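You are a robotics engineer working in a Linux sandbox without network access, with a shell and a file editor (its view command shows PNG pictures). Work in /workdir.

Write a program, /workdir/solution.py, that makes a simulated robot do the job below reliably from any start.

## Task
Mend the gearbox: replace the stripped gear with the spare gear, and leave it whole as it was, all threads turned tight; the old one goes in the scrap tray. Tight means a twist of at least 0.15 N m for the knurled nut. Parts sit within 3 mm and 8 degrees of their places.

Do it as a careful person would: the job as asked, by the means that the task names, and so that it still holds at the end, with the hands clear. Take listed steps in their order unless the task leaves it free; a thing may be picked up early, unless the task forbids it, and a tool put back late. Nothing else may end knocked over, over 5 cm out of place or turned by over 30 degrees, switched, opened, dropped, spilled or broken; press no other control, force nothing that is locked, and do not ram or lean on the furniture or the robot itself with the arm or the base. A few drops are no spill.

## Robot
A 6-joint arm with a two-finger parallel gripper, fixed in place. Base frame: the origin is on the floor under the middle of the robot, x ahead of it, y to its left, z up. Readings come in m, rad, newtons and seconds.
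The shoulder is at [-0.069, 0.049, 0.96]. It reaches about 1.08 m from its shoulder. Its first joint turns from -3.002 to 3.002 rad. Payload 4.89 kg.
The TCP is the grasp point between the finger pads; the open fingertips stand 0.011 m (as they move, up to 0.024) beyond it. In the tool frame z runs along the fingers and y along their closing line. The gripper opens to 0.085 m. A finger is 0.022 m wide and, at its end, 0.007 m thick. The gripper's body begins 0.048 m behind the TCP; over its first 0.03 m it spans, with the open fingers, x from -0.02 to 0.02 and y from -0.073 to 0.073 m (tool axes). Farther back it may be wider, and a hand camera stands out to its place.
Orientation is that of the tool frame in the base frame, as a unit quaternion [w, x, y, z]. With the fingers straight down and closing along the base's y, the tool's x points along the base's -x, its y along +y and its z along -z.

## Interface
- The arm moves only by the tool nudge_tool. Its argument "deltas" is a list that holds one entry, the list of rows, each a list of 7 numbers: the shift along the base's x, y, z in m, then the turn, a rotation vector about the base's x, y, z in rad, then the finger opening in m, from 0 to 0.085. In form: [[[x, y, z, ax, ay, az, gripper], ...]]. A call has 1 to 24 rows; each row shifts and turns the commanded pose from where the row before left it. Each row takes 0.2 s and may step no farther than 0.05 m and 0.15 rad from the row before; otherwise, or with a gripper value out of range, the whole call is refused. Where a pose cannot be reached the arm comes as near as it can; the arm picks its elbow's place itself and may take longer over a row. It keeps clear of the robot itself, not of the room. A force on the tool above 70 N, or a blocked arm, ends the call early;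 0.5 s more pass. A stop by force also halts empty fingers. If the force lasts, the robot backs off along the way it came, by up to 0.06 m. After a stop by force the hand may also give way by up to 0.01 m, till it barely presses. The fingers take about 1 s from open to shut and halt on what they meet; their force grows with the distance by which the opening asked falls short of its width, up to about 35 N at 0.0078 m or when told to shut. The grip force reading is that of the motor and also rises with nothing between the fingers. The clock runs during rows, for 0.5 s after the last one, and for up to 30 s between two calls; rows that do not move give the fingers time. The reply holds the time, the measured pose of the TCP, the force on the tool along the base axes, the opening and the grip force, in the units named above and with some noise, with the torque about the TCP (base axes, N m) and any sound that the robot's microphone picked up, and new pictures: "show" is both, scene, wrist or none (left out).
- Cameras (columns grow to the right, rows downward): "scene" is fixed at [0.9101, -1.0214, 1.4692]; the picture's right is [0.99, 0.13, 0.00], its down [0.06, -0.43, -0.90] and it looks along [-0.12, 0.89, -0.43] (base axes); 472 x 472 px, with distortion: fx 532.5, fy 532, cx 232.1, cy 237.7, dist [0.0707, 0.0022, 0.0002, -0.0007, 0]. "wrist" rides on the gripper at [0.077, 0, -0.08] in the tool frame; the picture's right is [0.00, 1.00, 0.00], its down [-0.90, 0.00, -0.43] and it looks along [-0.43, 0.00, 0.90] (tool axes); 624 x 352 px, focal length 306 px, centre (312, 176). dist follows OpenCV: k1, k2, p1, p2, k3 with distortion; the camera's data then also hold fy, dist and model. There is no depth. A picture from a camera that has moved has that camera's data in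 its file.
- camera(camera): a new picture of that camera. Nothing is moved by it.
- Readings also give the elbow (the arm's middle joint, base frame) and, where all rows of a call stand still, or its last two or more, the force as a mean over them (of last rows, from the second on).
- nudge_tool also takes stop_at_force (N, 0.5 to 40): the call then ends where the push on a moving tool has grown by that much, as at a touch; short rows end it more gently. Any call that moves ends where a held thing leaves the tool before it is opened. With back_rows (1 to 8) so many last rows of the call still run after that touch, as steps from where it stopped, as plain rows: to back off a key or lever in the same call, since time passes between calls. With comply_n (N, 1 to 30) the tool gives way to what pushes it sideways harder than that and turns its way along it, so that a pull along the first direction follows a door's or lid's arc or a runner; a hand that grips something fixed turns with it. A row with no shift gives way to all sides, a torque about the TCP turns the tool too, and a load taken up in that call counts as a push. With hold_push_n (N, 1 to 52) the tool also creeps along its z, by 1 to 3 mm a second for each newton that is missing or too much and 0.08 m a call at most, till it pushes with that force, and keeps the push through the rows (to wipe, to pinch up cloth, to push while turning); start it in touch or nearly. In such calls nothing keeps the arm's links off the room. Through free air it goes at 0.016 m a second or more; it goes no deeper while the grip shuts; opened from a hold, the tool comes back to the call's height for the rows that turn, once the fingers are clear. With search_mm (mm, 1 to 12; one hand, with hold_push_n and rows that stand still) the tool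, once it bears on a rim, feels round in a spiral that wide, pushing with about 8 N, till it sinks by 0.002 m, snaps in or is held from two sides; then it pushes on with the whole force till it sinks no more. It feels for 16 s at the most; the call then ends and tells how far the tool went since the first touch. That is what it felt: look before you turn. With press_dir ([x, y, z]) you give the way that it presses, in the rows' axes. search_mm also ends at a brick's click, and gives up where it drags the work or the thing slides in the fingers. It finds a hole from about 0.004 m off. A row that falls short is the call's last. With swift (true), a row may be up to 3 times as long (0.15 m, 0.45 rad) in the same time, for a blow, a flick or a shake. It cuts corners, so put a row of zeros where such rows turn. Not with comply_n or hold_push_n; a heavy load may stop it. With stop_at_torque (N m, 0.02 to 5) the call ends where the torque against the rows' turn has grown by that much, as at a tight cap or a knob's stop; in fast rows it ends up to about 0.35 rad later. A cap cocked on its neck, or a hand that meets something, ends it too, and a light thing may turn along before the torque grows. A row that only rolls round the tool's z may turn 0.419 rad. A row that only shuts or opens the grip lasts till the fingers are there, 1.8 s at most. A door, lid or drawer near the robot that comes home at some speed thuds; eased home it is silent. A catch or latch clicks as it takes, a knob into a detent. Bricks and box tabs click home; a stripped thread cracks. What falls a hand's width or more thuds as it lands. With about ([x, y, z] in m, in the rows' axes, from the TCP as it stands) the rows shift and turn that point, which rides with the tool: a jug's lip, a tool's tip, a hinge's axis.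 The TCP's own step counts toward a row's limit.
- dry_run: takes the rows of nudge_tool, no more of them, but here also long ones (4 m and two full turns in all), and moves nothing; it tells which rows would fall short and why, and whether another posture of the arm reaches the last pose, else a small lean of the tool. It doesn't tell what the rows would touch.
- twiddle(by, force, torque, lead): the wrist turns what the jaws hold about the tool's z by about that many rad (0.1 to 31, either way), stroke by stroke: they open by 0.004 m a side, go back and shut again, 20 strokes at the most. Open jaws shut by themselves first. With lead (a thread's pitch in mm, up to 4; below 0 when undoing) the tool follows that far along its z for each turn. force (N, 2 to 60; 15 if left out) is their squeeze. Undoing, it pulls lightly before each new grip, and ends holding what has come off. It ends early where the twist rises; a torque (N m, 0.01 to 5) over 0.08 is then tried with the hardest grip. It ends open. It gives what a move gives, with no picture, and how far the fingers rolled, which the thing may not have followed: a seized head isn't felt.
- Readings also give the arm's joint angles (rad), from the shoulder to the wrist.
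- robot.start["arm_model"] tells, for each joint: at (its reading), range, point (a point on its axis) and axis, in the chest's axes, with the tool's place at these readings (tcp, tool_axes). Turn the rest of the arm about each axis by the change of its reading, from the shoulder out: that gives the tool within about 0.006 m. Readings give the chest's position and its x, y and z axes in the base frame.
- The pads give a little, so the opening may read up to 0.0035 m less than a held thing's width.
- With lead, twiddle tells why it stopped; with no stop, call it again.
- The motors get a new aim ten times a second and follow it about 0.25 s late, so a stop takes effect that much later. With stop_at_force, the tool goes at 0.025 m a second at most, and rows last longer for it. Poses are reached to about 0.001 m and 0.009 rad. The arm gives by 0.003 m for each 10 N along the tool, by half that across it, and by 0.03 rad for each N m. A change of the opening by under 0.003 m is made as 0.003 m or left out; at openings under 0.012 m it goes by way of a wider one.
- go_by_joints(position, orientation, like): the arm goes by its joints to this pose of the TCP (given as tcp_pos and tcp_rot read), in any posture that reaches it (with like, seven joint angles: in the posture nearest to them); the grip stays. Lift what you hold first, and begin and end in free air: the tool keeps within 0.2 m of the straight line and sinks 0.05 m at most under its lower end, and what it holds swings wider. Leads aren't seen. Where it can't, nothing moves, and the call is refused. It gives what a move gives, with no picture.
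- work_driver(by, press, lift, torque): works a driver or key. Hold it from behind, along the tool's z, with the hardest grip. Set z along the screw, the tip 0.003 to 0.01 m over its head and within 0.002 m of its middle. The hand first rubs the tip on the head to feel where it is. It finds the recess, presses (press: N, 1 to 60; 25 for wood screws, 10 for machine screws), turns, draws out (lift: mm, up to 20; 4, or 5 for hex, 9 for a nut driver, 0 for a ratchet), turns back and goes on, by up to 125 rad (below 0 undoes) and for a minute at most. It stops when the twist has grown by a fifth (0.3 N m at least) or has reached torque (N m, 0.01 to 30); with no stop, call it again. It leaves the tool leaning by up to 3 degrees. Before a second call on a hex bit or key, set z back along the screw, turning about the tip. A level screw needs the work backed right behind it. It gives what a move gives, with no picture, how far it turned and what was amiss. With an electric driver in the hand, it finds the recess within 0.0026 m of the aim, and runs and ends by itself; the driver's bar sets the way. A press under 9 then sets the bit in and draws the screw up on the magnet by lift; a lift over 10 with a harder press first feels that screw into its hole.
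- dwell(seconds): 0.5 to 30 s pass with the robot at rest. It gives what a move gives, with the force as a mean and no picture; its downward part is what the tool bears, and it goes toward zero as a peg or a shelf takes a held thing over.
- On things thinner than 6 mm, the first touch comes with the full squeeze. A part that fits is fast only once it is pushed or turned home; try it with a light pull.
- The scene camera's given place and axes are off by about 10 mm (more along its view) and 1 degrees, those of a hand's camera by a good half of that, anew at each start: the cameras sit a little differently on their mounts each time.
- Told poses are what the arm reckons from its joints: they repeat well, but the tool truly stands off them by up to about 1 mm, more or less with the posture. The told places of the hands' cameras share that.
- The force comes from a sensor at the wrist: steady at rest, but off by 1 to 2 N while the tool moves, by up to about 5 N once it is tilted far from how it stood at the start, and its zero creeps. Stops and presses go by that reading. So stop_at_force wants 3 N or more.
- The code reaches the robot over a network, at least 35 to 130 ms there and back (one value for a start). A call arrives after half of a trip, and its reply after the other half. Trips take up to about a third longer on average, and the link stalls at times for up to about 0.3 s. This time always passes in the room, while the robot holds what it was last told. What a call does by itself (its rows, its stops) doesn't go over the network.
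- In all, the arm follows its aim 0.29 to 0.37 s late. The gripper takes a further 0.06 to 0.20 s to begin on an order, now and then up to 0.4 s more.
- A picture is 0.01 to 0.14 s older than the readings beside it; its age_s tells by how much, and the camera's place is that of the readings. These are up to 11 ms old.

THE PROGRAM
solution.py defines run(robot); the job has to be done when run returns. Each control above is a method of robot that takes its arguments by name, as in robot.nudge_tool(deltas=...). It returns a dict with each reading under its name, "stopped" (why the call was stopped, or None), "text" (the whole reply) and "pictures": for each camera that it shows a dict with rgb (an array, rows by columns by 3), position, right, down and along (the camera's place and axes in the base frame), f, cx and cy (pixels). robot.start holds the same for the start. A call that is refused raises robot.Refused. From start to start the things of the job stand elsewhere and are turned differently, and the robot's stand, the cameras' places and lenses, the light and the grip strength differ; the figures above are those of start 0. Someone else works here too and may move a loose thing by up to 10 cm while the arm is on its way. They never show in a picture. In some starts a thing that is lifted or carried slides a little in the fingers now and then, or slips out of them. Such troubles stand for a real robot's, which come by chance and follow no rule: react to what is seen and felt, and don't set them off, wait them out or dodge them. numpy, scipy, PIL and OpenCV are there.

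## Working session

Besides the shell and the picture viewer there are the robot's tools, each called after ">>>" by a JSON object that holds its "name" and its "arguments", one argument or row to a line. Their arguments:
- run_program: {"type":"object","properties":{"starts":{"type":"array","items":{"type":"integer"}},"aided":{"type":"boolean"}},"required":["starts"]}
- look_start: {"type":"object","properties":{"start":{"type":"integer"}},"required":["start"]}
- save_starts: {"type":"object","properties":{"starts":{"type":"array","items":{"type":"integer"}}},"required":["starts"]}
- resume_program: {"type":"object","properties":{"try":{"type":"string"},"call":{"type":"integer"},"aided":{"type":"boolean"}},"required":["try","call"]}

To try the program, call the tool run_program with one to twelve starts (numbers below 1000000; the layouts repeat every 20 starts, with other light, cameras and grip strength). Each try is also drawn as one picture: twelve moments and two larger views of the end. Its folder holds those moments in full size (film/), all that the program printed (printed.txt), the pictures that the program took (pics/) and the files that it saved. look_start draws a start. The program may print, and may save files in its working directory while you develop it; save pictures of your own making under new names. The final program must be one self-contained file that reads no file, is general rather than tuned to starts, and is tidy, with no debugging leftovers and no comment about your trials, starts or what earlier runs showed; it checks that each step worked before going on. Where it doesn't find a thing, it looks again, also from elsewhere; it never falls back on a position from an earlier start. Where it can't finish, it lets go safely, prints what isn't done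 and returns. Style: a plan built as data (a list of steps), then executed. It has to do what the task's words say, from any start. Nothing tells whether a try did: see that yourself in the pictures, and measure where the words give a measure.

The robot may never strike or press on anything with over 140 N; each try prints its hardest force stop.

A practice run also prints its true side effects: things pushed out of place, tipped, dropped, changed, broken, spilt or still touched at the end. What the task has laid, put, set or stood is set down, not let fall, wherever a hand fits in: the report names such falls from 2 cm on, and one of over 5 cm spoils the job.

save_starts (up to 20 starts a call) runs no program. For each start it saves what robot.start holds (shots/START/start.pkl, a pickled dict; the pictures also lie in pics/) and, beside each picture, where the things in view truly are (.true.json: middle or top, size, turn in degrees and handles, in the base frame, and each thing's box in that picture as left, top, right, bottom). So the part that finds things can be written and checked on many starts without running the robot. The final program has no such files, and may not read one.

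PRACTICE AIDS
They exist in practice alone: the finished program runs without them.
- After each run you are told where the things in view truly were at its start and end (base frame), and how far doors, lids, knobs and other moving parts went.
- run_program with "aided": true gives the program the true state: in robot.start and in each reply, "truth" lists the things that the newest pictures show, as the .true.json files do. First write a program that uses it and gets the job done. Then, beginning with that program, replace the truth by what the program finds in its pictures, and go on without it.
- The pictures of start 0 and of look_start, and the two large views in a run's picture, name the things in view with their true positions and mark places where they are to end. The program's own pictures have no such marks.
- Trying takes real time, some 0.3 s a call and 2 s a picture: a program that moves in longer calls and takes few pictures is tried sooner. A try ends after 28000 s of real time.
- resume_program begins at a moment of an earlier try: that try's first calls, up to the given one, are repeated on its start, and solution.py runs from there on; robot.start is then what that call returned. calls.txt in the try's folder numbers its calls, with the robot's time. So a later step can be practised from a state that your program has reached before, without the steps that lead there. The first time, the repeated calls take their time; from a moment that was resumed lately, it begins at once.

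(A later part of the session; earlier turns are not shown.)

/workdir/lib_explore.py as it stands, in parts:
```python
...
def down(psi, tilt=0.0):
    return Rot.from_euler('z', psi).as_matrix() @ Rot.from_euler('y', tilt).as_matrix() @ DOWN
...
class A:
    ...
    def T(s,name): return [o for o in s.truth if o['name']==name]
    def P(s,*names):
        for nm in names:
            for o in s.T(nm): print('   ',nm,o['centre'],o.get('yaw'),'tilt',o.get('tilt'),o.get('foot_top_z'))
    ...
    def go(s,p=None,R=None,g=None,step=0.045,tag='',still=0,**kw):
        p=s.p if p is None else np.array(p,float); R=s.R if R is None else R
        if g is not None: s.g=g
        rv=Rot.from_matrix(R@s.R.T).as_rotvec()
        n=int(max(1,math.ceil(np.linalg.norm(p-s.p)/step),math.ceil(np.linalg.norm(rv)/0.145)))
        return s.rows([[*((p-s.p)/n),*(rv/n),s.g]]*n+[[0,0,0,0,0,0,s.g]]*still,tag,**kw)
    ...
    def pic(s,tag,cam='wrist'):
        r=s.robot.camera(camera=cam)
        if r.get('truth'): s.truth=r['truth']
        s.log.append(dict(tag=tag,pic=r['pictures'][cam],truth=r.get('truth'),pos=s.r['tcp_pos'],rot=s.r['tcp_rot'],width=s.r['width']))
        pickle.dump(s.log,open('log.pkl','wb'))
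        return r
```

>>> {"name": "run_program", "arguments": {
  "starts": [1,2],
  "aided": true
}}

```text
start 1: the program ran to its end; ended at 99 s after 60 calls; force stops 0; side effects: gb nut0 is still touched; picture: runs/007_start1/film.png
truly, at the start (base frame, m): gearbox middle [0.621, 0.579, 0.789], turned -20.0 degrees; metal gear middle [0.646, 0.57, 0.798], turned -20.0 degrees; spare gear middle [0.81, 0.48, 0.771], turned -34.0 degrees; gearbox bridge middle [0.621, 0.579, 0.815], turned -20.0 degrees; knurled nut middle [0.559, 0.602, 0.826], turned -20.0 degrees; knurled nut middle [0.683, 0.556, 0.826], turned -20.0 degrees; stripped gear middle [0.621, 0.579, 0.799], turned -20.0 degrees; scrap top [0.501, 0.784, 0.754], turned -68.0 degrees
truly, at the end (base frame, m): gearbox middle [0.621, 0.579, 0.789], turned -20.0 degrees; black gear middle [0.596, 0.588, 0.798], turned -20.0 degrees; metal gear middle [0.647, 0.57, 0.798], turned -20.0 degrees; gearbox bridge middle [0.621, 0.579, 0.815], turned -20.0 degrees; knurled nut middle [0.56, 0.601, 0.843], turned 107.0 degrees; stripped gear middle [0.621, 0.579, 0.799], turned -20.0 degrees; scrap top [0.501, 0.784, 0.754], turned -68.0 degrees; scrap tray middle [0.501, 0.784, 0.762], turned -68.0 degrees; solder reel middle [0.7, 0.806, 0.761], turned -45.0 degrees; lamp circuit board middle [0.774, 0.746, 0.761], turned -54.0 degrees; brass wool middle [0.827, 0.841, 0.772], slid to -0.0 (shut 0.0, open 0.012); brass tip cleaner middle [0.827, 0.841, 0.765], turned -45.0 degrees; soldering iron cord middle [0.664, 0.975, 0.757]; soldering iron middle [0.823, 0.95, 0.786], turned 45.0 degrees; board brush middle [0.468, 1.013, 0.755], turned -37.0 degrees; steel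 parts dish middle [0.969, 0.742, 0.772], turned -45.0 degrees
truly, parts that move: brass wool slides from 0 (shut) to 12 (open) mm: -0 at the start, -0 to -0 on the way, -0 at the end
er=[4, -3, -2] q7=2.852 F=[-1.01, 0.22, 0.42] T=[-0.04, 0.08, -0.01] w=0.0237 gf=33.6
undo t=74.4 p=[0.559, 0.603, 0.8488] e=[0.0, 1.0, 1.1] er=[-5, -5, 1] q7=-2.85 F=[-1.2, 1.0, 2.3] T=[0.0, -0.01, -0.03] w=0.0237 gf=33.9
pull t=75.7 p=[0.559, 0.603, 0.8488] e=[0.0, 1.0, -1.7] er=[-5, -3, -3] q7=-2.848 F=[0.08, 0.77, -4.51] T=[0.03, 0.0, 0.01] w=0.0237 gf=34.1
    knurled nut [0.559, 0.602, 0.83] 175.0 tilt 0 [0.823, 0.838]
    knurled nut [0.683, 0.556, 0.826] -20.0 tilt 0 [0.819, 0.834]
open t=77.1 p=[0.5593, 0.6032, 0.8489] e=[0.3, 1.2, 0.4] er=[-5, -3, -3] q7=-2.848 F=[0.0, -0.3, -0.2] T=[0.04, 0.0, -0.02] w=0.0333 gf=0.0
wind t=80.6 p=[0.5595, 0.6028, 0.8491] e=[0.5, 0.8, 0.6] er=[0, 0, 3] q7=2.843 F=[0.1, 0.4, -0.3] T=[-0.07, 0.02, -0.01] w=0.0333 gf=0.1
grip t=82.0 p=[0.559, 0.6031, 0.8494] e=[0.0, 1.1, 0.9] er=[1, 3, 3] q7=2.843 F=[-1.52, 1.0, 0.19] T=[0.02, 0.01, -0.01] w=0.0237 gf=33.4
undo t=85.5 p=[0.5591, 0.6029, 0.8499] e=[0.1, 0.9, 1.4] er=[-4, -3, -2] q7=-2.845 F=[-1.8, 1.2, 1.8] T=[-0.02, -0.08, -0.04] w=0.0237 gf=33.7
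pull t=86.8 p=[0.559, 0.603, 0.8498] e=[0.0, 1.0, -1.5] er=[-5, -5, -2] q7=-2.843 F=[-0.63, 0.8, -4.54] T=[0.0, -0.1, 0.01] w=0.0237 gf=34.2
    knurled nut [0.559, 0.602, 0.831] 141.0 tilt 0 [0.823, 0.838]
    knurled nut [0.683, 0.556, 0.826] -20.0 tilt 0 [0.819, 0.834]
open t=88.2 p=[0.5591, 0.603, 0.8499] e=[0.1, 1.0, 0.6] er=[-5, -5, -2] q7=-2.843 F=[-0.3, -0.3, -0.5] T=[0.04, -0.05, -0.01] w=0.0333 gf=0.0
wind t=91.7 p=[0.5593, 0.6028, 0.8499] e=[0.3, 0.8, 0.6] er=[-1, -3, 3] q7=2.845 F=[0.5, -0.2, -0.1] T=[0.01, 0.08, -0.01] w=0.0333 gf=0.0
grip t=93.2 p=[0.5589, 0.6031, 0.8499] e=[-0.1, 1.1, 0.6] er=[-1, -3, 0] q7=2.845 F=[-0.91, 0.52, -0.19] T=[0.01, 0.09, -0.01] w=0.0232 gf=33.6
undo t=96.7 p=[0.5592, 0.6027, 0.8503] e=[0.2, 0.7, 1.0] er=[-4, -3, 6] q7=-2.854 F=[-0.8, -0.1, 1.8] T=[0.04, -0.06, -0.01] w=0.0232 gf=33.6
pull t=98.0 p=[0.5592, 0.6027, 0.852] e=[0.2, 0.7, -0.1] er=[-5, -3, 2] q7=-2.85 F=[-0.06, 0.26, -0.6] T=[-0.04, 0.01, -0.01] w=0.0232 gf=33.9
    knurled nut [0.56, 0.601, 0.833] 107.0 tilt 0 [0.826, 0.841]
    knurled nut [0.683, 0.556, 0.826] -20.0 tilt 0 [0.819, 0.834]
lift t=99.2 p=[0.5594, 0.6029, 0.8622] e=[0.4, 0.9, 0.1] er=[-5, -3, 2] q7=-2.85 F=[-0.8, -0.4, -1.2] T=[0.04, -0.1, -0.01] w=0.0232 gf=34.2
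    knurled nut [0.56, 0.601, 0.843] 107.0 tilt 0 [0.836, 0.851]
    knurled nut [0.683, 0.556, 0.826] -20.0 tilt 0 [0.819, 0.834]
    gearbox [0.621, 0.579, 0.789] -20.0 tilt 0 [0.75, 0.828]

start 2: the program ran to its end; ended at 43 s after 30 calls; force stops 0; side effects: gb nut0 is still touched; picture: runs/007_start2/film.png
truly, at the start (base frame, m): gearbox middle [0.774, 0.432, 0.789], turned -66.0 degrees; black gear middle [0.763, 0.457, 0.798], turned -66.0 degrees; metal gear middle [0.785, 0.408, 0.798], turned -66.0 degrees; spare gear middle [0.96, 0.377, 0.771], turned -28.0 degrees; gearbox bridge middle [0.774, 0.432, 0.815], turned -66.0 degrees; knurled nut middle [0.747, 0.493, 0.826], turned -66.0 degrees; knurled nut middle [0.801, 0.372, 0.826], turned -66.0 degrees; stripped gear middle [0.774, 0.432, 0.799], turned -66.0 degrees; scrap top [0.636, 0.583, 0.754], turned -6.0 degrees; scrap tray middle [0.636, 0.583, 0.762], turned -6.0 degrees
truly, at the end (base frame, m): gearbox middle [0.772, 0.436, 0.794], turned -66.0 degrees; black gear middle [0.761, 0.46, 0.806], turned -66.0 degrees; metal gear middle [0.783, 0.411, 0.802], turned -66.0 degrees; spare gear middle [0.96, 0.377, 0.771], turned -28.0 degrees; gearbox bridge middle [0.773, 0.435, 0.82], turned -66.0 degrees; knurled nut middle [0.746, 0.494, 0.838], turned -131.0 degrees; knurled nut middle [0.8, 0.374, 0.827], turned -66.0 degrees; stripped gear middle [0.772, 0.436, 0.804], turned -66.0 degrees; scrap top [0.636, 0.583, 0.754], turned -6.0 degrees; scrap tray middle [0.636, 0.583, 0.762], turned -6.0 degrees; solder reel middle [0.841, 0.665, 0.761], turned -45.0 degrees; lamp circuit board middle [0.916, 0.605, 0.761], turned -54.0 degrees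; spares block middle [0.96, 0.377, 0.761], turned -28.0 degrees; pliers middle [1.019, 0.477, 0.758], turned -28.0 degrees; brass wool middle [0.969, 0.7, 0.772], slid to -0.0 (shut 0.0, open 0.012); brass tip cleaner middle [0.969, 0.7, 0.765], turned -45.0 degrees
truly, parts that move: brass wool slides from 0 (shut) to 12 (open) mm: -0 at the start, -0 to -0 on the way, -0 at the end
5 F=[0.32, -0.67, 0.25] T=[0.0, -0.05, -0.04] w=0.0232 gf=37.0
crack t=20.4 p=[0.7475, 0.4925, 0.8442] e=[0.5, -0.5, -0.3] er=[2, 1, -7] q7=2.834 F=[0.3, -0.1, 0.1] T=[-0.04, -0.03, -0.05] w=0.0232 gf=36.9
crack t=21.4 p=[0.7475, 0.4925, 0.8442] e=[0.5, -0.5, -0.3] er=[2, 1, 1] q7=2.808 F=[-0.2, 0.3, 0.4] T=[-0.04, -0.03, -0.05] w=0.0232 gf=36.4
crack t=22.4 p=[0.7475, 0.4925, 0.8442] e=[0.5, -0.5, -0.3] er=[2, 1, -3] q7=2.791 F=[-0.4, -0.1, 0.5] T=[0.01, 0.0, -0.07] w=0.0232 gf=37.0
crack t=23.4 p=[0.7475, 0.4925, 0.8442] e=[0.5, -0.5, -0.3] er=[2, 1, -4] q7=2.772 F=[-0.2, 0.1, 0.2] T=[0.02, 0.0, -0.08] w=0.0232 gf=36.6
crack t=24.4 p=[0.7474, 0.4925, 0.8442] e=[0.4, -0.5, -0.3] er=[2, 1, -4] q7=2.751 F=[-0.2, 0.2, 0.2] T=[0.0, -0.03, -0.05] w=0.0232 gf=37.2
undo t=28.0 p=[0.7475, 0.4924, 0.845] e=[0.5, -0.6, 0.5] er=[2, -2, -3] q7=-2.85 F=[0.3, -0.3, 2.6] T=[0.03, 0.08, -0.02] w=0.0227 gf=36.8
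pull t=29.4 p=[0.7475, 0.4924, 0.845] e=[0.5, -0.6, -2.3] er=[0, 0, -3] q7=-2.848 F=[0.55, 0.31, -3.54] T=[-0.05, 0.02, 0.01] w=0.0227 gf=37.0
    knurled nut [0.747, 0.493, 0.827] -99.0 tilt 0 [0.82, 0.835]
    knurled nut [0.801, 0.372, 0.826] -66.0 tilt 0 [0.819, 0.834]
open t=31.0 p=[0.7476, 0.4924, 0.8451] e=[0.6, -0.6, -0.2] er=[0, 0, -3] q7=-2.848 F=[0.4, -0.1, 0.4] T=[0.0, 0.06, 0.0] w=0.0327 gf=0.0
wind t=34.6 p=[0.7475, 0.4926, 0.845] e=[0.5, -0.4, -0.3] er=[-1, 2, -2] q7=2.848 F=[0.1, -0.4, 0.0] T=[0.04, -0.01, 0.01] w=0.0327 gf=0.1
grip t=36.0 p=[0.7475, 0.4926, 0.8452] e=[0.5, -0.4, -0.1] er=[-1, 2, -2] q7=2.848 F=[0.26, -0.42, 0.17] T=[0.04, 0.0, 0.0] w=0.0232 gf=36.7
undo t=39.6 p=[0.7475, 0.4923, 0.8459] e=[0.5, -0.7, 0.6] er=[2, 2, -3] q7=-2.85 F=[-0.1, 0.3, 3.0] T=[-0.03, -0.03, -0.03] w=0.0232 gf=36.8
pull t=41.1 p=[0.7475, 0.4923, 0.8459] e=[0.5, -0.7, -2.2] er=[2, 2, -5] q7=-2.85 F=[0.24, 0.12, -1.62] T=[0.02, -0.08, 0.01] w=0.0232 gf=37.0
    knurled nut [0.747, 0.493, 0.828] -132.0 tilt 0 [0.82, 0.835]
    knurled nut [0.801, 0.372, 0.826] -66.0 tilt 0 [0.819, 0.834]
lift t=42.9 p=[0.7463, 0.4935, 0.8559] e=[-0.7, 0.5, -2.2] er=[14, 3, -3] q7=-2.85 F=[-1.8, 1.5, -6.5] T=[0.44, 0.07, -0.06] w=0.0235 gf=36.9 stopped in row 1: the force on the tool changed by as much as was asked; the commanded pose now lies on the row's line, as far along as the tool got
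    knurled nut [0.746, 0.494, 0.838] -131.0 tilt 4 [0.829, 0.846]
    knurled nut [0.8, 0.374, 0.827] -66.0 tilt 4 [0.819, 0.835]
    gearbox [0.772, 0.436, 0.794] -66.0 tilt 4 [0.749, 0.839]
```

```bash
cd /workdir; ls -ld --time-style=full-iso runs/*| tail -3; d=$(ls -d runs/* | tail -1); cut -c1-230 $d/printed.txt | grep -v '0.826\]'
```

```text
drwxr-xr-x 4 agent agent 4096 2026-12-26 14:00:29.731944961 +0000 runs/006_start0
drwxr-xr-x 4 agent agent 4096 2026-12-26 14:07:38.851963061 +0000 runs/007_start1
drwxr-xr-x 4 agent agent 4096 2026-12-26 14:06:14.159959488 +0000 runs/007_start2
 t=2.5 p=[0.7739, 0.4318, 0.9994] e=[-0.1, -0.2, -0.6] er=[-2, 2, 0] q7=-0.035 F=[-0.1, -0.2, 0.2] T=[0.01, -0.02, -0.01] w=0.0359 gf=0.1
 t=4.1 p=[0.7471, 0.4929, 0.879] e=[0.1, -0.1, -1.0] er=[-2, 2, 0] q7=0.045 F=[0.3, -0.1, 0.2] T=[0.05, 0.03, 0.0] w=0.0359 gf=0.0
dwell t=5.2 p=[0.7471, 0.4928, 0.8792] e=[0.1, -0.2, -0.8] er=[-2, 2, 0] q7=0.045 F=[0.28, -0.22, 0.21] T=[0.06, 0.02, 0.0] w=0.0359 gf=0.2
dwell t=6.3 p=[0.7471, 0.4928, 0.8792] e=[0.1, -0.2, -0.8] er=[-2, 2, 0] q7=0.045 F=[0.33, -0.23, 0.24] T=[0.07, 0.05, 0.0] w=0.0359 gf=0.1
small (0.0003, 0, 0) t=7.4 p=[0.7471, 0.4928, 0.8792] e=[-0.2, -0.2, -0.8] er=[-2, 2, 0] q7=0.045 F=[0.5, -0.2, 0.3] T=[0.06, 0.08, 0.0] w=0.0359 gf=0.1
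small (0.0003, 0, 0) t=8.4 p=[0.7471, 0.4928, 0.8792] e=[-0.5, -0.2, -0.8] er=[-2, 2, 0] q7=0.045 F=[0.5, -0.3, 0.2] T=[0.08, 0.08, 0.0] w=0.0359 gf=0.0
small (0.001, 0, 0) t=9.4 p=[0.7488, 0.4925, 0.8797] e=[0.2, -0.5, -0.3] er=[-2, 2, 0] q7=0.044 F=[0.3, -0.1, 0.2] T=[0.02, 0.04, 0.0] w=0.0359 gf=0.1
small (-0.0003, 0, 0) t=10.4 p=[0.7488, 0.4926, 0.8796] e=[0.5, -0.4, -0.4] er=[-2, 2, 0] q7=0.044 F=[0.1, -0.1, 0.2] T=[0.02, 0.02, -0.01] w=0.0359 gf=0.1
small (-0.0013, 0, 0) t=11.4 p=[0.7472, 0.4926, 0.8793] e=[0.2, -0.4, -0.7] er=[-2, 2, 0] q7=0.045 F=[0.2, -0.2, -0.1] T=[0.04, 0.03, -0.01] w=0.0359 gf=0.0
small (0, 0.0005, 0) t=12.5 p=[0.7473, 0.4938, 0.8795] e=[0.3, 0.3, -0.5] er=[-2, 2, 0] q7=0.045 F=[0.3, -0.4, 0.0] T=[0.06, 0.03, 0.0] w=0.0359 gf=0.0
small (0, -0.0005, 0) t=13.5 p=[0.7472, 0.4927, 0.8793] e=[0.2, -0.3, -0.7] er=[-2, 2, 0] q7=0.045 F=[0.1, -0.3, 0.0] T=[0.04, 0.02, -0.01] w=0.0359 gf=0.0
wind t=15.7 p=[0.7472, 0.4927, 0.8793] e=[0.2, -0.3, -0.7] er=[3, 3, -2] q7=2.85 F=[0.2, -0.1, 0.0] T=[0.02, 0.04, -0.02] w=0.0365 gf=0.1
 t=17.9 p=[0.7473, 0.4927, 0.8439] e=[0.3, -0.3, -0.6] er=[3, 3, -2] q7=2.85 F=[-0.2, -0.3, 0.2] T=[0.05, -0.03, -0.01] w=0.0359 gf=0.1
grip t=19.3 p=[0.7475, 0.4925, 0.8442] e=[0.5, -0.5, -0.3] er=[3, 3, -2] q7=2.85 F=[0.32, -0.67, 0.25] T=[0.0, -0.05, -0.04] w=0.0232 gf=37.0
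crack t=20.4 p=[0.7475, 0.4925, 0.8442] e=[0.5, -0.5, -0.3] er=[2, 1, -7] q7=2.834 F=[0.3, -0.1, 0.1] T=[-0.04, -0.03, -0.05] w=0.0232 gf=36.9
crack t=21.4 p=[0.7475, 0.4925, 0.8442] e=[0.5, -0.5, -0.3] er=[2, 1, 1] q7=2.808 F=[-0.2, 0.3, 0.4] T=[-0.04, -0.03, -0.05] w=0.0232 gf=36.4
crack t=22.4 p=[0.7475, 0.4925, 0.8442] e=[0.5, -0.5, -0.3] er=[2, 1, -3] q7=2.791 F=[-0.4, -0.1, 0.5] T=[0.01, 0.0, -0.07] w=0.0232 gf=37.0
crack t=23.4 p=[0.7475, 0.4925, 0.8442] e=[0.5, -0.5, -0.3] er=[2, 1, -4] q7=2.772 F=[-0.2, 0.1, 0.2] T=[0.02, 0.0, -0.08] w=0.0232 gf=36.6
crack t=24.4 p=[0.7474, 0.4925, 0.8442] e=[0.4, -0.5, -0.3] er=[2, 1, -4] q7=2.751 F=[-0.2, 0.2, 0.2] T=[0.0, -0.03, -0.05] w=0.0232 gf=37.2
undo t=28.0 p=[0.7475, 0.4924, 0.845] e=[0.5, -0.6, 0.5] er=[2, -2, -3] q7=-2.85 F=[0.3, -0.3, 2.6] T=[0.03, 0.08, -0.02] w=0.0227 gf=36.8
pull t=29.4 p=[0.7475, 0.4924, 0.845] e=[0.5, -0.6, -2.3] er=[0, 0, -3] q7=-2.848 F=[0.55, 0.31, -3.54] T=[-0.05, 0.02, 0.01] w=0.0227 gf=37.0
    knurled nut [0.747, 0.493, 0.827] -99.0 tilt 0 [0.82, 0.835]
open t=31.0 p=[0.7476, 0.4924, 0.8451] e=[0.6, -0.6, -0.2] er=[0, 0, -3] q7=-2.848 F=[0.4, -0.1, 0.4] T=[0.0, 0.06, 0.0] w=0.0327 gf=0.0
wind t=34.6 p=[0.7475, 0.4926, 0.845] e=[0.5, -0.4, -0.3] er=[-1, 2, -2] q7=2.848 F=[0.1, -0.4, 0.0] T=[0.04, -0.01, 0.01] w=0.0327 gf=0.1
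grip t=36.0 p=[0.7475, 0.4926, 0.8452] e=[0.5, -0.4, -0.1] er=[-1, 2, -2] q7=2.848 F=[0.26, -0.42, 0.17] T=[0.04, 0.0, 0.0] w=0.0232 gf=36.7
undo t=39.6 p=[0.7475, 0.4923, 0.8459] e=[0.5, -0.7, 0.6] er=[2, 2, -3] q7=-2.85 F=[-0.1, 0.3, 3.0] T=[-0.03, -0.03, -0.03] w=0.0232 gf=36.8
pull t=41.1 p=[0.7475, 0.4923, 0.8459] e=[0.5, -0.7, -2.2] er=[2, 2, -5] q7=-2.85 F=[0.24, 0.12, -1.62] T=[0.02, -0.08, 0.01] w=0.0232 gf=37.0
    knurled nut [0.747, 0.493, 0.828] -132.0 tilt 0 [0.82, 0.835]
lift t=42.9 p=[0.7463, 0.4935, 0.8559] e=[-0.7, 0.5, -2.2] er=[14, 3, -3] q7=-2.85 F=[-1.8, 1.5, -6.5] T=[0.44, 0.07, -0.06] w=0.0235 gf=36.9 stopped in row 1: the force on the tool changed by as much as was asked; the commanded p
    knurled nut [0.746, 0.494, 0.838] -131.0 tilt 4 [0.829, 0.846]
    knurled nut [0.8, 0.374, 0.827] -66.0 tilt 4 [0.819, 0.835]
    gearbox [0.772, 0.436, 0.794] -66.0 tilt 4 [0.749, 0.839]
```

```bash
cd /workdir; cat >> lib_explore.py <<'EOF'
def stretch(p,R):
    W=np.array(p)-0.242*R[:,2]-[0.06,0,0.96]
    q=math.atan2(W[1],W[0])-math.asin(0.134/math.hypot(W[0],W[1]))
    a=np.array([-math.sin(q),math.cos(q),0]); k=np.cross(R[:,2],a); k/=np.linalg.norm(k)
    return np.linalg.norm(W-0.1*k-0.134*a)
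def pull_in(p,R,lim=0.808):
    p=np.array(p,float)
    while stretch(p,R)>lim:
        d=np.array([p[0]-0.06,p[1],0]); p-=0.004*d/np.linalg.norm(d)
    return p
EOF
cat lib_explore.py > solution.py; cat >> solution.py <<'EOF'
def run(robot):
    a=A(robot)
    gb=a.T('gearbox')[0]; c=np.array(gb['centre']); psi=math.radians(gb['yaw'])
    h=math.atan2(c[1],c[0]-0.06); e=np.array([math.cos(h),math.sin(h),0])
    def view(p,ps,tag,tilt=0):
        R=down(ps,tilt); a.go(pull_in(p,R),R,still=1); a.pic(tag)
    view([0.06+0.66*e[0],0.66*e[1],1.1],h,'first',-0.1)
    print(robot.dry_run(deltas=[[[0.3,0.2,0,0,0,0,0.08]]]))
    view([c[0],c[1],1.06],h,'over')
    sp=np.array(a.T('spare gear')[0]['centre']); tr=np.array(a.T('scrap')[0]['top'])
    view([c[0],c[1],0.93],psi+math.pi/2,'c0')
    view([c[0],c[1],0.87],psi+math.pi/2,'c1')
    view([c[0],c[1],0.88],psi,'c2')
    view([c[0],c[1],0.88],psi+math.pi/2,'c3',-0.3)
    view([c[0],c[1],0.88],psi+math.pi,'c4')
    view([c[0],c[1],0.95],psi+math.pi/2,'c5')
    hs=math.atan2(sp[1],sp[0]-0.06); es=np.array([math.cos(hs),math.sin(hs),0])
    view(sp-0.02*es+[0,0,0.17],hs,'spare',-0.15)
    a.P('spare gear','gearbox','scrap tray')
    view([c[0],c[1],0.95],h,'back')
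    view(tr+[0,0,0.15],h,'tray')
    a.P('spare gear','gearbox','scrap tray')
EOF
```

```text
(no output)
```

>>> {"name": "run_program", "arguments": {
  "starts": [22,23,24,25,26,27,28,29,31,33,35,39],
  "aided": true
}}

```text
start 22: the program ran to its end; ended at 25 s after 23 calls; force stops 0; side effects: none; picture: runs/008_start22/film.png
truly, at the start (base frame, m): gearbox middle [0.774, 0.432, 0.789], turned -66.0 degrees; black gear middle [0.763, 0.457, 0.798], turned -66.0 degrees; metal gear middle [0.785, 0.408, 0.798], turned -66.0 degrees; spare gear middle [0.96, 0.377, 0.771], turned -28.0 degrees; gearbox bridge middle [0.774, 0.432, 0.815], turned -66.0 degrees; knurled nut middle [0.747, 0.493, 0.826], turned -66.0 degrees; knurled nut middle [0.801, 0.372, 0.826], turned -66.0 degrees; stripped gear middle [0.774, 0.432, 0.799], turned -66.0 degrees; scrap top [0.636, 0.583, 0.754], turned -6.0 degrees
truly, at the end (base frame, m): gearbox middle [0.774, 0.432, 0.789], turned -66.0 degrees; black gear middle [0.763, 0.457, 0.798], turned -66.0 degrees; metal gear middle [0.785, 0.408, 0.798], turned -66.0 degrees; spare gear middle [0.96, 0.377, 0.771], turned -28.0 degrees; gearbox bridge middle [0.774, 0.432, 0.815], turned -66.0 degrees; knurled nut middle [0.747, 0.493, 0.826], turned -66.0 degrees; knurled nut middle [0.801, 0.372, 0.826], turned -66.0 degrees; stripped gear middle [0.774, 0.432, 0.799], turned -66.0 degrees; scrap top [0.636, 0.583, 0.754], turned -6.0 degrees; scrap tray middle [0.636, 0.583, 0.762], turned -6.0 degrees; yellow wire offcut middle [0.76, 0.743, 0.751]; red wire offcut middle [0.731, 0.763, 0.751]; pin header offcut middle [0.839, 0.612, 0.751], turned -65.0 degrees; solder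 reel middle [0.841, 0.665, 0.761], turned -45.0 degrees; lamp circuit board middle [0.916, 0.605, 0.761], turned -54.0 degrees; board brush middle [0.609, 0.872, 0.755], turned -37.0 degrees
truly, parts that move: brass wool slides from 0 (shut) to 12 (open) mm: -0 at the start, -0 to -0 on the way, -0 at the end
t_top_z': [0.76, 0.782]}, {'name': 'gearbox bridge', 'centre': [0.774, 0.432, 0.815], 'size': [0.152, 0.026, 0.008], 'yaw': -66.0, 'tilt': 0, 'foot_top_z': [0.811, 0.819]}, {'name': 'knurled nut', 'centre': [0.747, 0.493, 0.826], 'size': [0.024, 0.024, 0.015], 'yaw': -66.0, 'tilt': 0, 'foot_top_z': [0.819, 0.834]}, {'name': 'knurled nut', 'centre': [0.801, 0.372, 0.826], 'size': [0.024, 0.024, 0.015], 'yaw': -66.0, 'tilt': 0, 'foot_top_z': [0.819, 0.834]}, {'name': 'stripped gear', 'centre': [0.774, 0.432, 0.799], 'size': [0.039, 0.039, 0.022], 'yaw': -66.0, 'tilt': 0, 'foot_top_z': [0.788, 0.81]}, {'name': 'scrap', 'top': [0.636, 0.583, 0.754], 'size': [0.094, 0.094], 'yaw': -6.0}, {'name': 'scrap tray', 'centre': [0.636, 0.583, 0.762], 'size': [0.1, 0.1, 0.024], 'yaw': -6.0, 'tilt': 0, 'foot_top_z': [0.75, 0.774]}], 'pictures': {}}
 t=3.7 p=[0.7736, 0.432, 1.06] e=[-0.4, 0.0, 0.0] er=[-1, -2, 3] q7=-0.162 F=[0.1, 0.0, -0.1] T=[-0.01, 0.02, -0.01] w=0.0852 gf=0.0
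 t=5.2 p=[0.7738, 0.4325, 0.93] e=[-0.2, 0.5, 0.0] er=[-3, -3, 2] q7=-0.037 F=[0.2, -0.1, 0.5] T=[0.0, 0.04, 0.0] w=0.0852 gf=0.1
 t=6.6 p=[0.7732, 0.4323, 0.8706] e=[-0.8, 0.3, 0.6] er=[-3, -3, 2] q7=-0.037 F=[0.1, 0.0, 0.4] T=[-0.02, 0.03, 0.0] w=0.0852 gf=0.0
 t=9.8 p=[0.7735, 0.4322, 0.8799] e=[-0.5, 0.2, -0.1] er=[2, -1, 4] q7=1.532 F=[0.3, 0.0, -0.2] T=[-0.01, 0.03, -0.02] w=0.0852 gf=0.1
 t=12.9 p=[0.7738, 0.4321, 0.8804] e=[-0.2, 0.1, 0.4] er=[-3, 2, 1] q7=-0.038 F=[0.1, 0.5, 0.2] T=[-0.06, 0.03, -0.02] w=0.0852 gf=0.0
 t=16.1 p=[0.7735, 0.4325, 0.8797] e=[-0.5, 0.5, -0.3] er=[2, -4, 1] q7=-1.607 F=[0.3, 0.0, 0.1] T=[0.0, 0.06, -0.01] w=0.0852 gf=0.1
 t=19.3 p=[0.7734, 0.4321, 0.9505] e=[-0.6, 0.1, 0.5] er=[-1, -4, 2] q7=-0.035 F=[0.1, 0.1, 0.2] T=[-0.01, 0.03, -0.01] w=0.0852 gf=0.1
 t=21.1 p=[0.9117, 0.3567, 0.9415] e=[-0.3, -0.2, 0.5] er=[2, 3, -3] q7=-0.148 F=[0.3, 0.0, 0.3] T=[-0.01, 0.04, 0.0] w=0.0852 gf=0.1
    spare gear [0.96, 0.377, 0.771] -28.0 tilt 0 [0.76, 0.782]
    gearbox [0.774, 0.432, 0.789] -66.0 tilt 0 [0.75, 0.828]
 t=23.0 p=[0.7733, 0.4324, 0.9497] e=[-0.7, 0.4, -0.3] er=[-3, 3, -4] q7=-0.157 F=[-0.1, -0.1, 0.3] T=[0.03, -0.01, 0.0] w=0.0852 gf=0.0
 t=24.9 p=[0.6355, 0.5834, 0.9039] e=[-0.5, 0.4, -0.1] er=[-2, 1, -4] q7=0.087 F=[0.0, 0.0, -0.4] T=[0.0, -0.01, -0.02] w=0.0852 gf=0.1
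    spare gear [0.96, 0.377, 0.771] -28.0 tilt 0 [0.76, 0.782]
    gearbox [0.774, 0.432, 0.789] -66.0 tilt 0 [0.75, 0.828]
    scrap tray [0.636, 0.583, 0.762] -6.0 tilt 0 [0.75, 0.774]

start 23: the program ran to its end; ended at 27 s after 23 calls; force stops 0; side effects: none; picture: runs/008_start23/film.png
truly, at the start (base frame, m): gearbox middle [0.634, 0.55, 0.789], turned -60.0 degrees; black gear middle [0.62, 0.574, 0.798], turned -60.0 degrees; metal gear middle [0.647, 0.527, 0.798], turned -60.0 degrees; spare gear middle [0.852, 0.39, 0.771], turned -58.0 degrees; gearbox bridge middle [0.634, 0.55, 0.815], turned -60.0 degrees; knurled nut middle [0.601, 0.608, 0.826], turned -60.0 degrees; knurled nut middle [0.666, 0.493, 0.826], turned -60.0 degrees; stripped gear middle [0.634, 0.55, 0.799], turned -60.0 degrees; scrap top [0.482, 0.669, 0.754], turned -26.0 degrees
truly, at the end (base frame, m): gearbox middle [0.634, 0.55, 0.789], turned -60.0 degrees; black gear middle [0.62, 0.574, 0.798], turned -60.0 degrees; metal gear middle [0.647, 0.527, 0.798], turned -60.0 degrees; spare gear middle [0.852, 0.39, 0.771], turned -58.0 degrees; gearbox bridge middle [0.634, 0.55, 0.815], turned -60.0 degrees; knurled nut middle [0.601, 0.608, 0.826], turned -60.0 degrees; knurled nut middle [0.666, 0.493, 0.826], turned -60.0 degrees; stripped gear middle [0.634, 0.55, 0.799], turned -60.0 degrees; scrap top [0.482, 0.669, 0.754], turned -26.0 degrees; scrap tray middle [0.482, 0.669, 0.762], turned -26.0 degrees; red wire offcut middle [0.59, 0.834, 0.751]; yellow wire offcut middle [0.618, 0.813, 0.751]; solder reel middle [0.7, 0.736, 0.761], turned -45.0 degrees; board brush middle [0.467, 0.943, 0.755], turned -37.0 degrees; lamp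 circuit board middle [0.774, 0.676, 0.761], turned -54.0 degrees; soldering iron cord middle [0.664, 0.905, 0.757]
truly, parts that move: brass wool slides from 0 (shut) to 12 (open) mm: -0 at the start, -0 to -0 on the way, -0 at the end; rover switch turns from -10 (shut) to 10 (open) degrees: -10 at the start, -10 to -10 on the way, -10 at the end
, 'foot_top_z': [0.76, 0.782]}, {'name': 'gearbox bridge', 'centre': [0.634, 0.55, 0.815], 'size': [0.152, 0.026, 0.008], 'yaw': -60.0, 'tilt': 0, 'foot_top_z': [0.811, 0.819]}, {'name': 'knurled nut', 'centre': [0.601, 0.608, 0.826], 'size': [0.024, 0.024, 0.015], 'yaw': -60.0, 'tilt': 0, 'foot_top_z': [0.819, 0.834]}, {'name': 'knurled nut', 'centre': [0.666, 0.493, 0.826], 'size': [0.024, 0.024, 0.015], 'yaw': -60.0, 'tilt': 0, 'foot_top_z': [0.819, 0.834]}, {'name': 'stripped gear', 'centre': [0.634, 0.55, 0.799], 'size': [0.039, 0.039, 0.022], 'yaw': -60.0, 'tilt': 0, 'foot_top_z': [0.788, 0.81]}, {'name': 'scrap', 'top': [0.482, 0.669, 0.754], 'size': [0.094, 0.094], 'yaw': -26.0}, {'name': 'scrap tray', 'centre': [0.482, 0.669, 0.762], 'size': [0.1, 0.1, 0.024], 'yaw': -26.0, 'tilt': 0, 'foot_top_z': [0.75, 0.774]}], 'pictures': {}}
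 t=4.0 p=[0.6343, 0.5495, 1.0598] e=[0.3, -0.5, -0.2] er=[3, -1, -4] q7=-0.166 F=[-0.3, 0.7, 0.6] T=[-0.09, -0.03, 0.01] w=0.0852 gf=0.0
 t=5.7 p=[0.6347, 0.5496, 0.9304] e=[0.7, -0.4, 0.4] er=[1, 2, 5] q7=0.066 F=[0.4, 1.5, 1.2] T=[-0.19, 0.07, 0.02] w=0.0852 gf=0.0
 t=7.1 p=[0.6347, 0.549, 0.8698] e=[0.7, -1.0, -0.2] er=[1, 2, -4] q7=0.073 F=[0.8, 0.5, 0.3] T=[-0.07, 0.1, 0.02] w=0.0852 gf=0.1
 t=10.4 p=[0.6348, 0.5493, 0.8803] e=[0.8, -0.7, 0.3] er=[-1, -2, -3] q7=1.644 F=[0.9, 1.1, -0.3] T=[-0.16, 0.16, 0.0] w=0.0852 gf=0.0
 t=13.7 p=[0.634, 0.5493, 0.8802] e=[0.0, -0.7, 0.2] er=[-1, -2, 0] q7=0.072 F=[0.7, 1.5, -1.1] T=[-0.17, 0.08, -0.06] w=0.0852 gf=0.0
 t=16.9 p=[0.6345, 0.5495, 0.8806] e=[0.5, -0.5, 0.6] er=[3, 1, -4] q7=-1.496 F=[0.6, 1.5, 0.0] T=[-0.2, 0.12, 0.0] w=0.0852 gf=0.1
 t=20.1 p=[0.6342, 0.5494, 0.9502] e=[0.2, -0.6, 0.2] er=[1, -4, -4] q7=0.073 F=[-0.1, 0.9, 0.3] T=[-0.11, -0.01, -0.01] w=0.0852 gf=0.0
 t=22.4 p=[0.8346, 0.3806, 0.9418] e=[0.5, -0.6, 0.8] er=[1, 2, 2] q7=-0.164 F=[0.7, 1.9, -0.4] T=[-0.25, 0.1, -0.03] w=0.0852 gf=0.1
    spare gear [0.852, 0.39, 0.771] -58.0 tilt 0 [0.76, 0.782]
    gearbox [0.634, 0.55, 0.789] -60.0 tilt 0 [0.75, 0.828]
 t=24.6 p=[0.6341, 0.5495, 0.9506] e=[0.1, -0.5, 0.6] er=[4, 1, 0] q7=-0.171 F=[1.3, 0.3, 0.6] T=[-0.03, 0.19, 0.02] w=0.0852 gf=0.0
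 t=26.6 p=[0.4826, 0.6685, 0.9043] e=[0.6, -0.5, 0.3] er=[0, 0, -2] q7=0.073 F=[0.9, 1.2, 0.3] T=[-0.14, 0.14, 0.02] w=0.0852 gf=0.1
    spare gear [0.852, 0.39, 0.771] -58.0 tilt 0 [0.76, 0.782]
    gearbox [0.634, 0.55, 0.789] -60.0 tilt 0 [0.75, 0.828]
    scrap tray [0.482, 0.669, 0.762] -26.0 tilt 0 [0.75, 0.774]

start 24: the program ran to its end; ended at 26 s after 23 calls; force stops 0; side effects: none; picture: runs/008_start24/film.png
truly, at the start (base frame, m): gearbox middle [0.725, 0.414, 0.789], turned -21.0 degrees; black gear middle [0.7, 0.424, 0.798], turned -21.0 degrees; metal gear middle [0.75, 0.404, 0.798], turned -21.0 degrees; spare gear middle [0.847, 0.327, 0.771], turned -41.0 degrees; gearbox bridge middle [0.725, 0.414, 0.815], turned -21.0 degrees; knurled nut middle [0.664, 0.438, 0.826], turned -21.0 degrees; knurled nut middle [0.787, 0.39, 0.826], turned -21.0 degrees; stripped gear middle [0.725, 0.414, 0.799], turned -21.0 degrees; scrap top [0.556, 0.606, 0.754], turned -27.0 degrees; scrap tray middle [0.556, 0.606, 0.762], turned -27.0 degrees; spares block middle [0.847, 0.327, 0.761], turned -41.0 degrees
truly, at the end (base frame, m): gearbox middle [0.725, 0.414, 0.789], turned -21.0 degrees; black gear middle [0.7, 0.424, 0.798], turned -21.0 degrees; metal gear middle [0.75, 0.404, 0.798], turned -21.0 degrees; spare gear middle [0.847, 0.327, 0.771], turned -41.0 degrees; gearbox bridge middle [0.725, 0.414, 0.815], turned -21.0 degrees; knurled nut middle [0.664, 0.438, 0.826], turned -21.0 degrees; knurled nut middle [0.787, 0.39, 0.826], turned -21.0 degrees; stripped gear middle [0.725, 0.414, 0.799], turned -21.0 degrees; scrap top [0.556, 0.606, 0.754], turned -27.0 degrees; scrap tray middle [0.556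, 0.606, 0.762], turned -27.0 degrees; yellow wire offcut middle [0.653, 0.707, 0.751]; red wire offcut middle [0.625, 0.728, 0.751]; solder reel middle [0.735, 0.63, 0.761], turned -45.0 degrees; board brush middle [0.503, 0.837, 0.755], turned -37.0 degrees; soldering iron cord middle [0.699, 0.799, 0.757]; lamp circuit board middle [0.809, 0.57, 0.761], turned -54.0 degrees
truly, parts that move: brass wool slides from 0 (shut) to 12 (open) mm: -0 at the start, -0 to -0 on the way, -0 at the end
_z': [0.819, 0.834]}, {'name': 'knurled nut', 'centre': [0.787, 0.39, 0.826], 'size': [0.024, 0.024, 0.015], 'yaw': -21.0, 'tilt': 0, 'foot_top_z': [0.819, 0.834]}, {'name': 'stripped gear', 'centre': [0.725, 0.414, 0.799], 'size': [0.039, 0.039, 0.022], 'yaw': -21.0, 'tilt': 0, 'foot_top_z': [0.788, 0.81]}, {'name': 'scrap', 'top': [0.556, 0.606, 0.754], 'size': [0.094, 0.094], 'yaw': -27.0}, {'name': 'spares block', 'centre': [0.847, 0.327, 0.761], 'size': [0.06, 0.06, 0.022], 'yaw': -41.0, 'tilt': 0, 'foot_top_z': [0.75, 0.772]}, {'name': 'scrap tray', 'centre': [0.556, 0.606, 0.762], 'size': [0.1, 0.1, 0.024], 'yaw': -27.0, 'tilt': 0, 'foot_top_z': [0.75, 0.774]}, {'name': 'lamp circuit board', 'centre': [0.809, 0.57, 0.761], 'size': [0.09, 0.06, 0.022], 'yaw': -54.0, 'tilt': 0, 'foot_top_z': [0.75, 0.772]}], 'pictures': {}}
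 t=3.4 p=[0.7244, 0.414, 1.0599] e=[-0.6, 0.0, -0.1] er=[-4, -1, 1] q7=-0.171 F=[0.2, -0.1, 0.0] T=[-0.01, 0.01, 0.0] w=0.0851 gf=0.0
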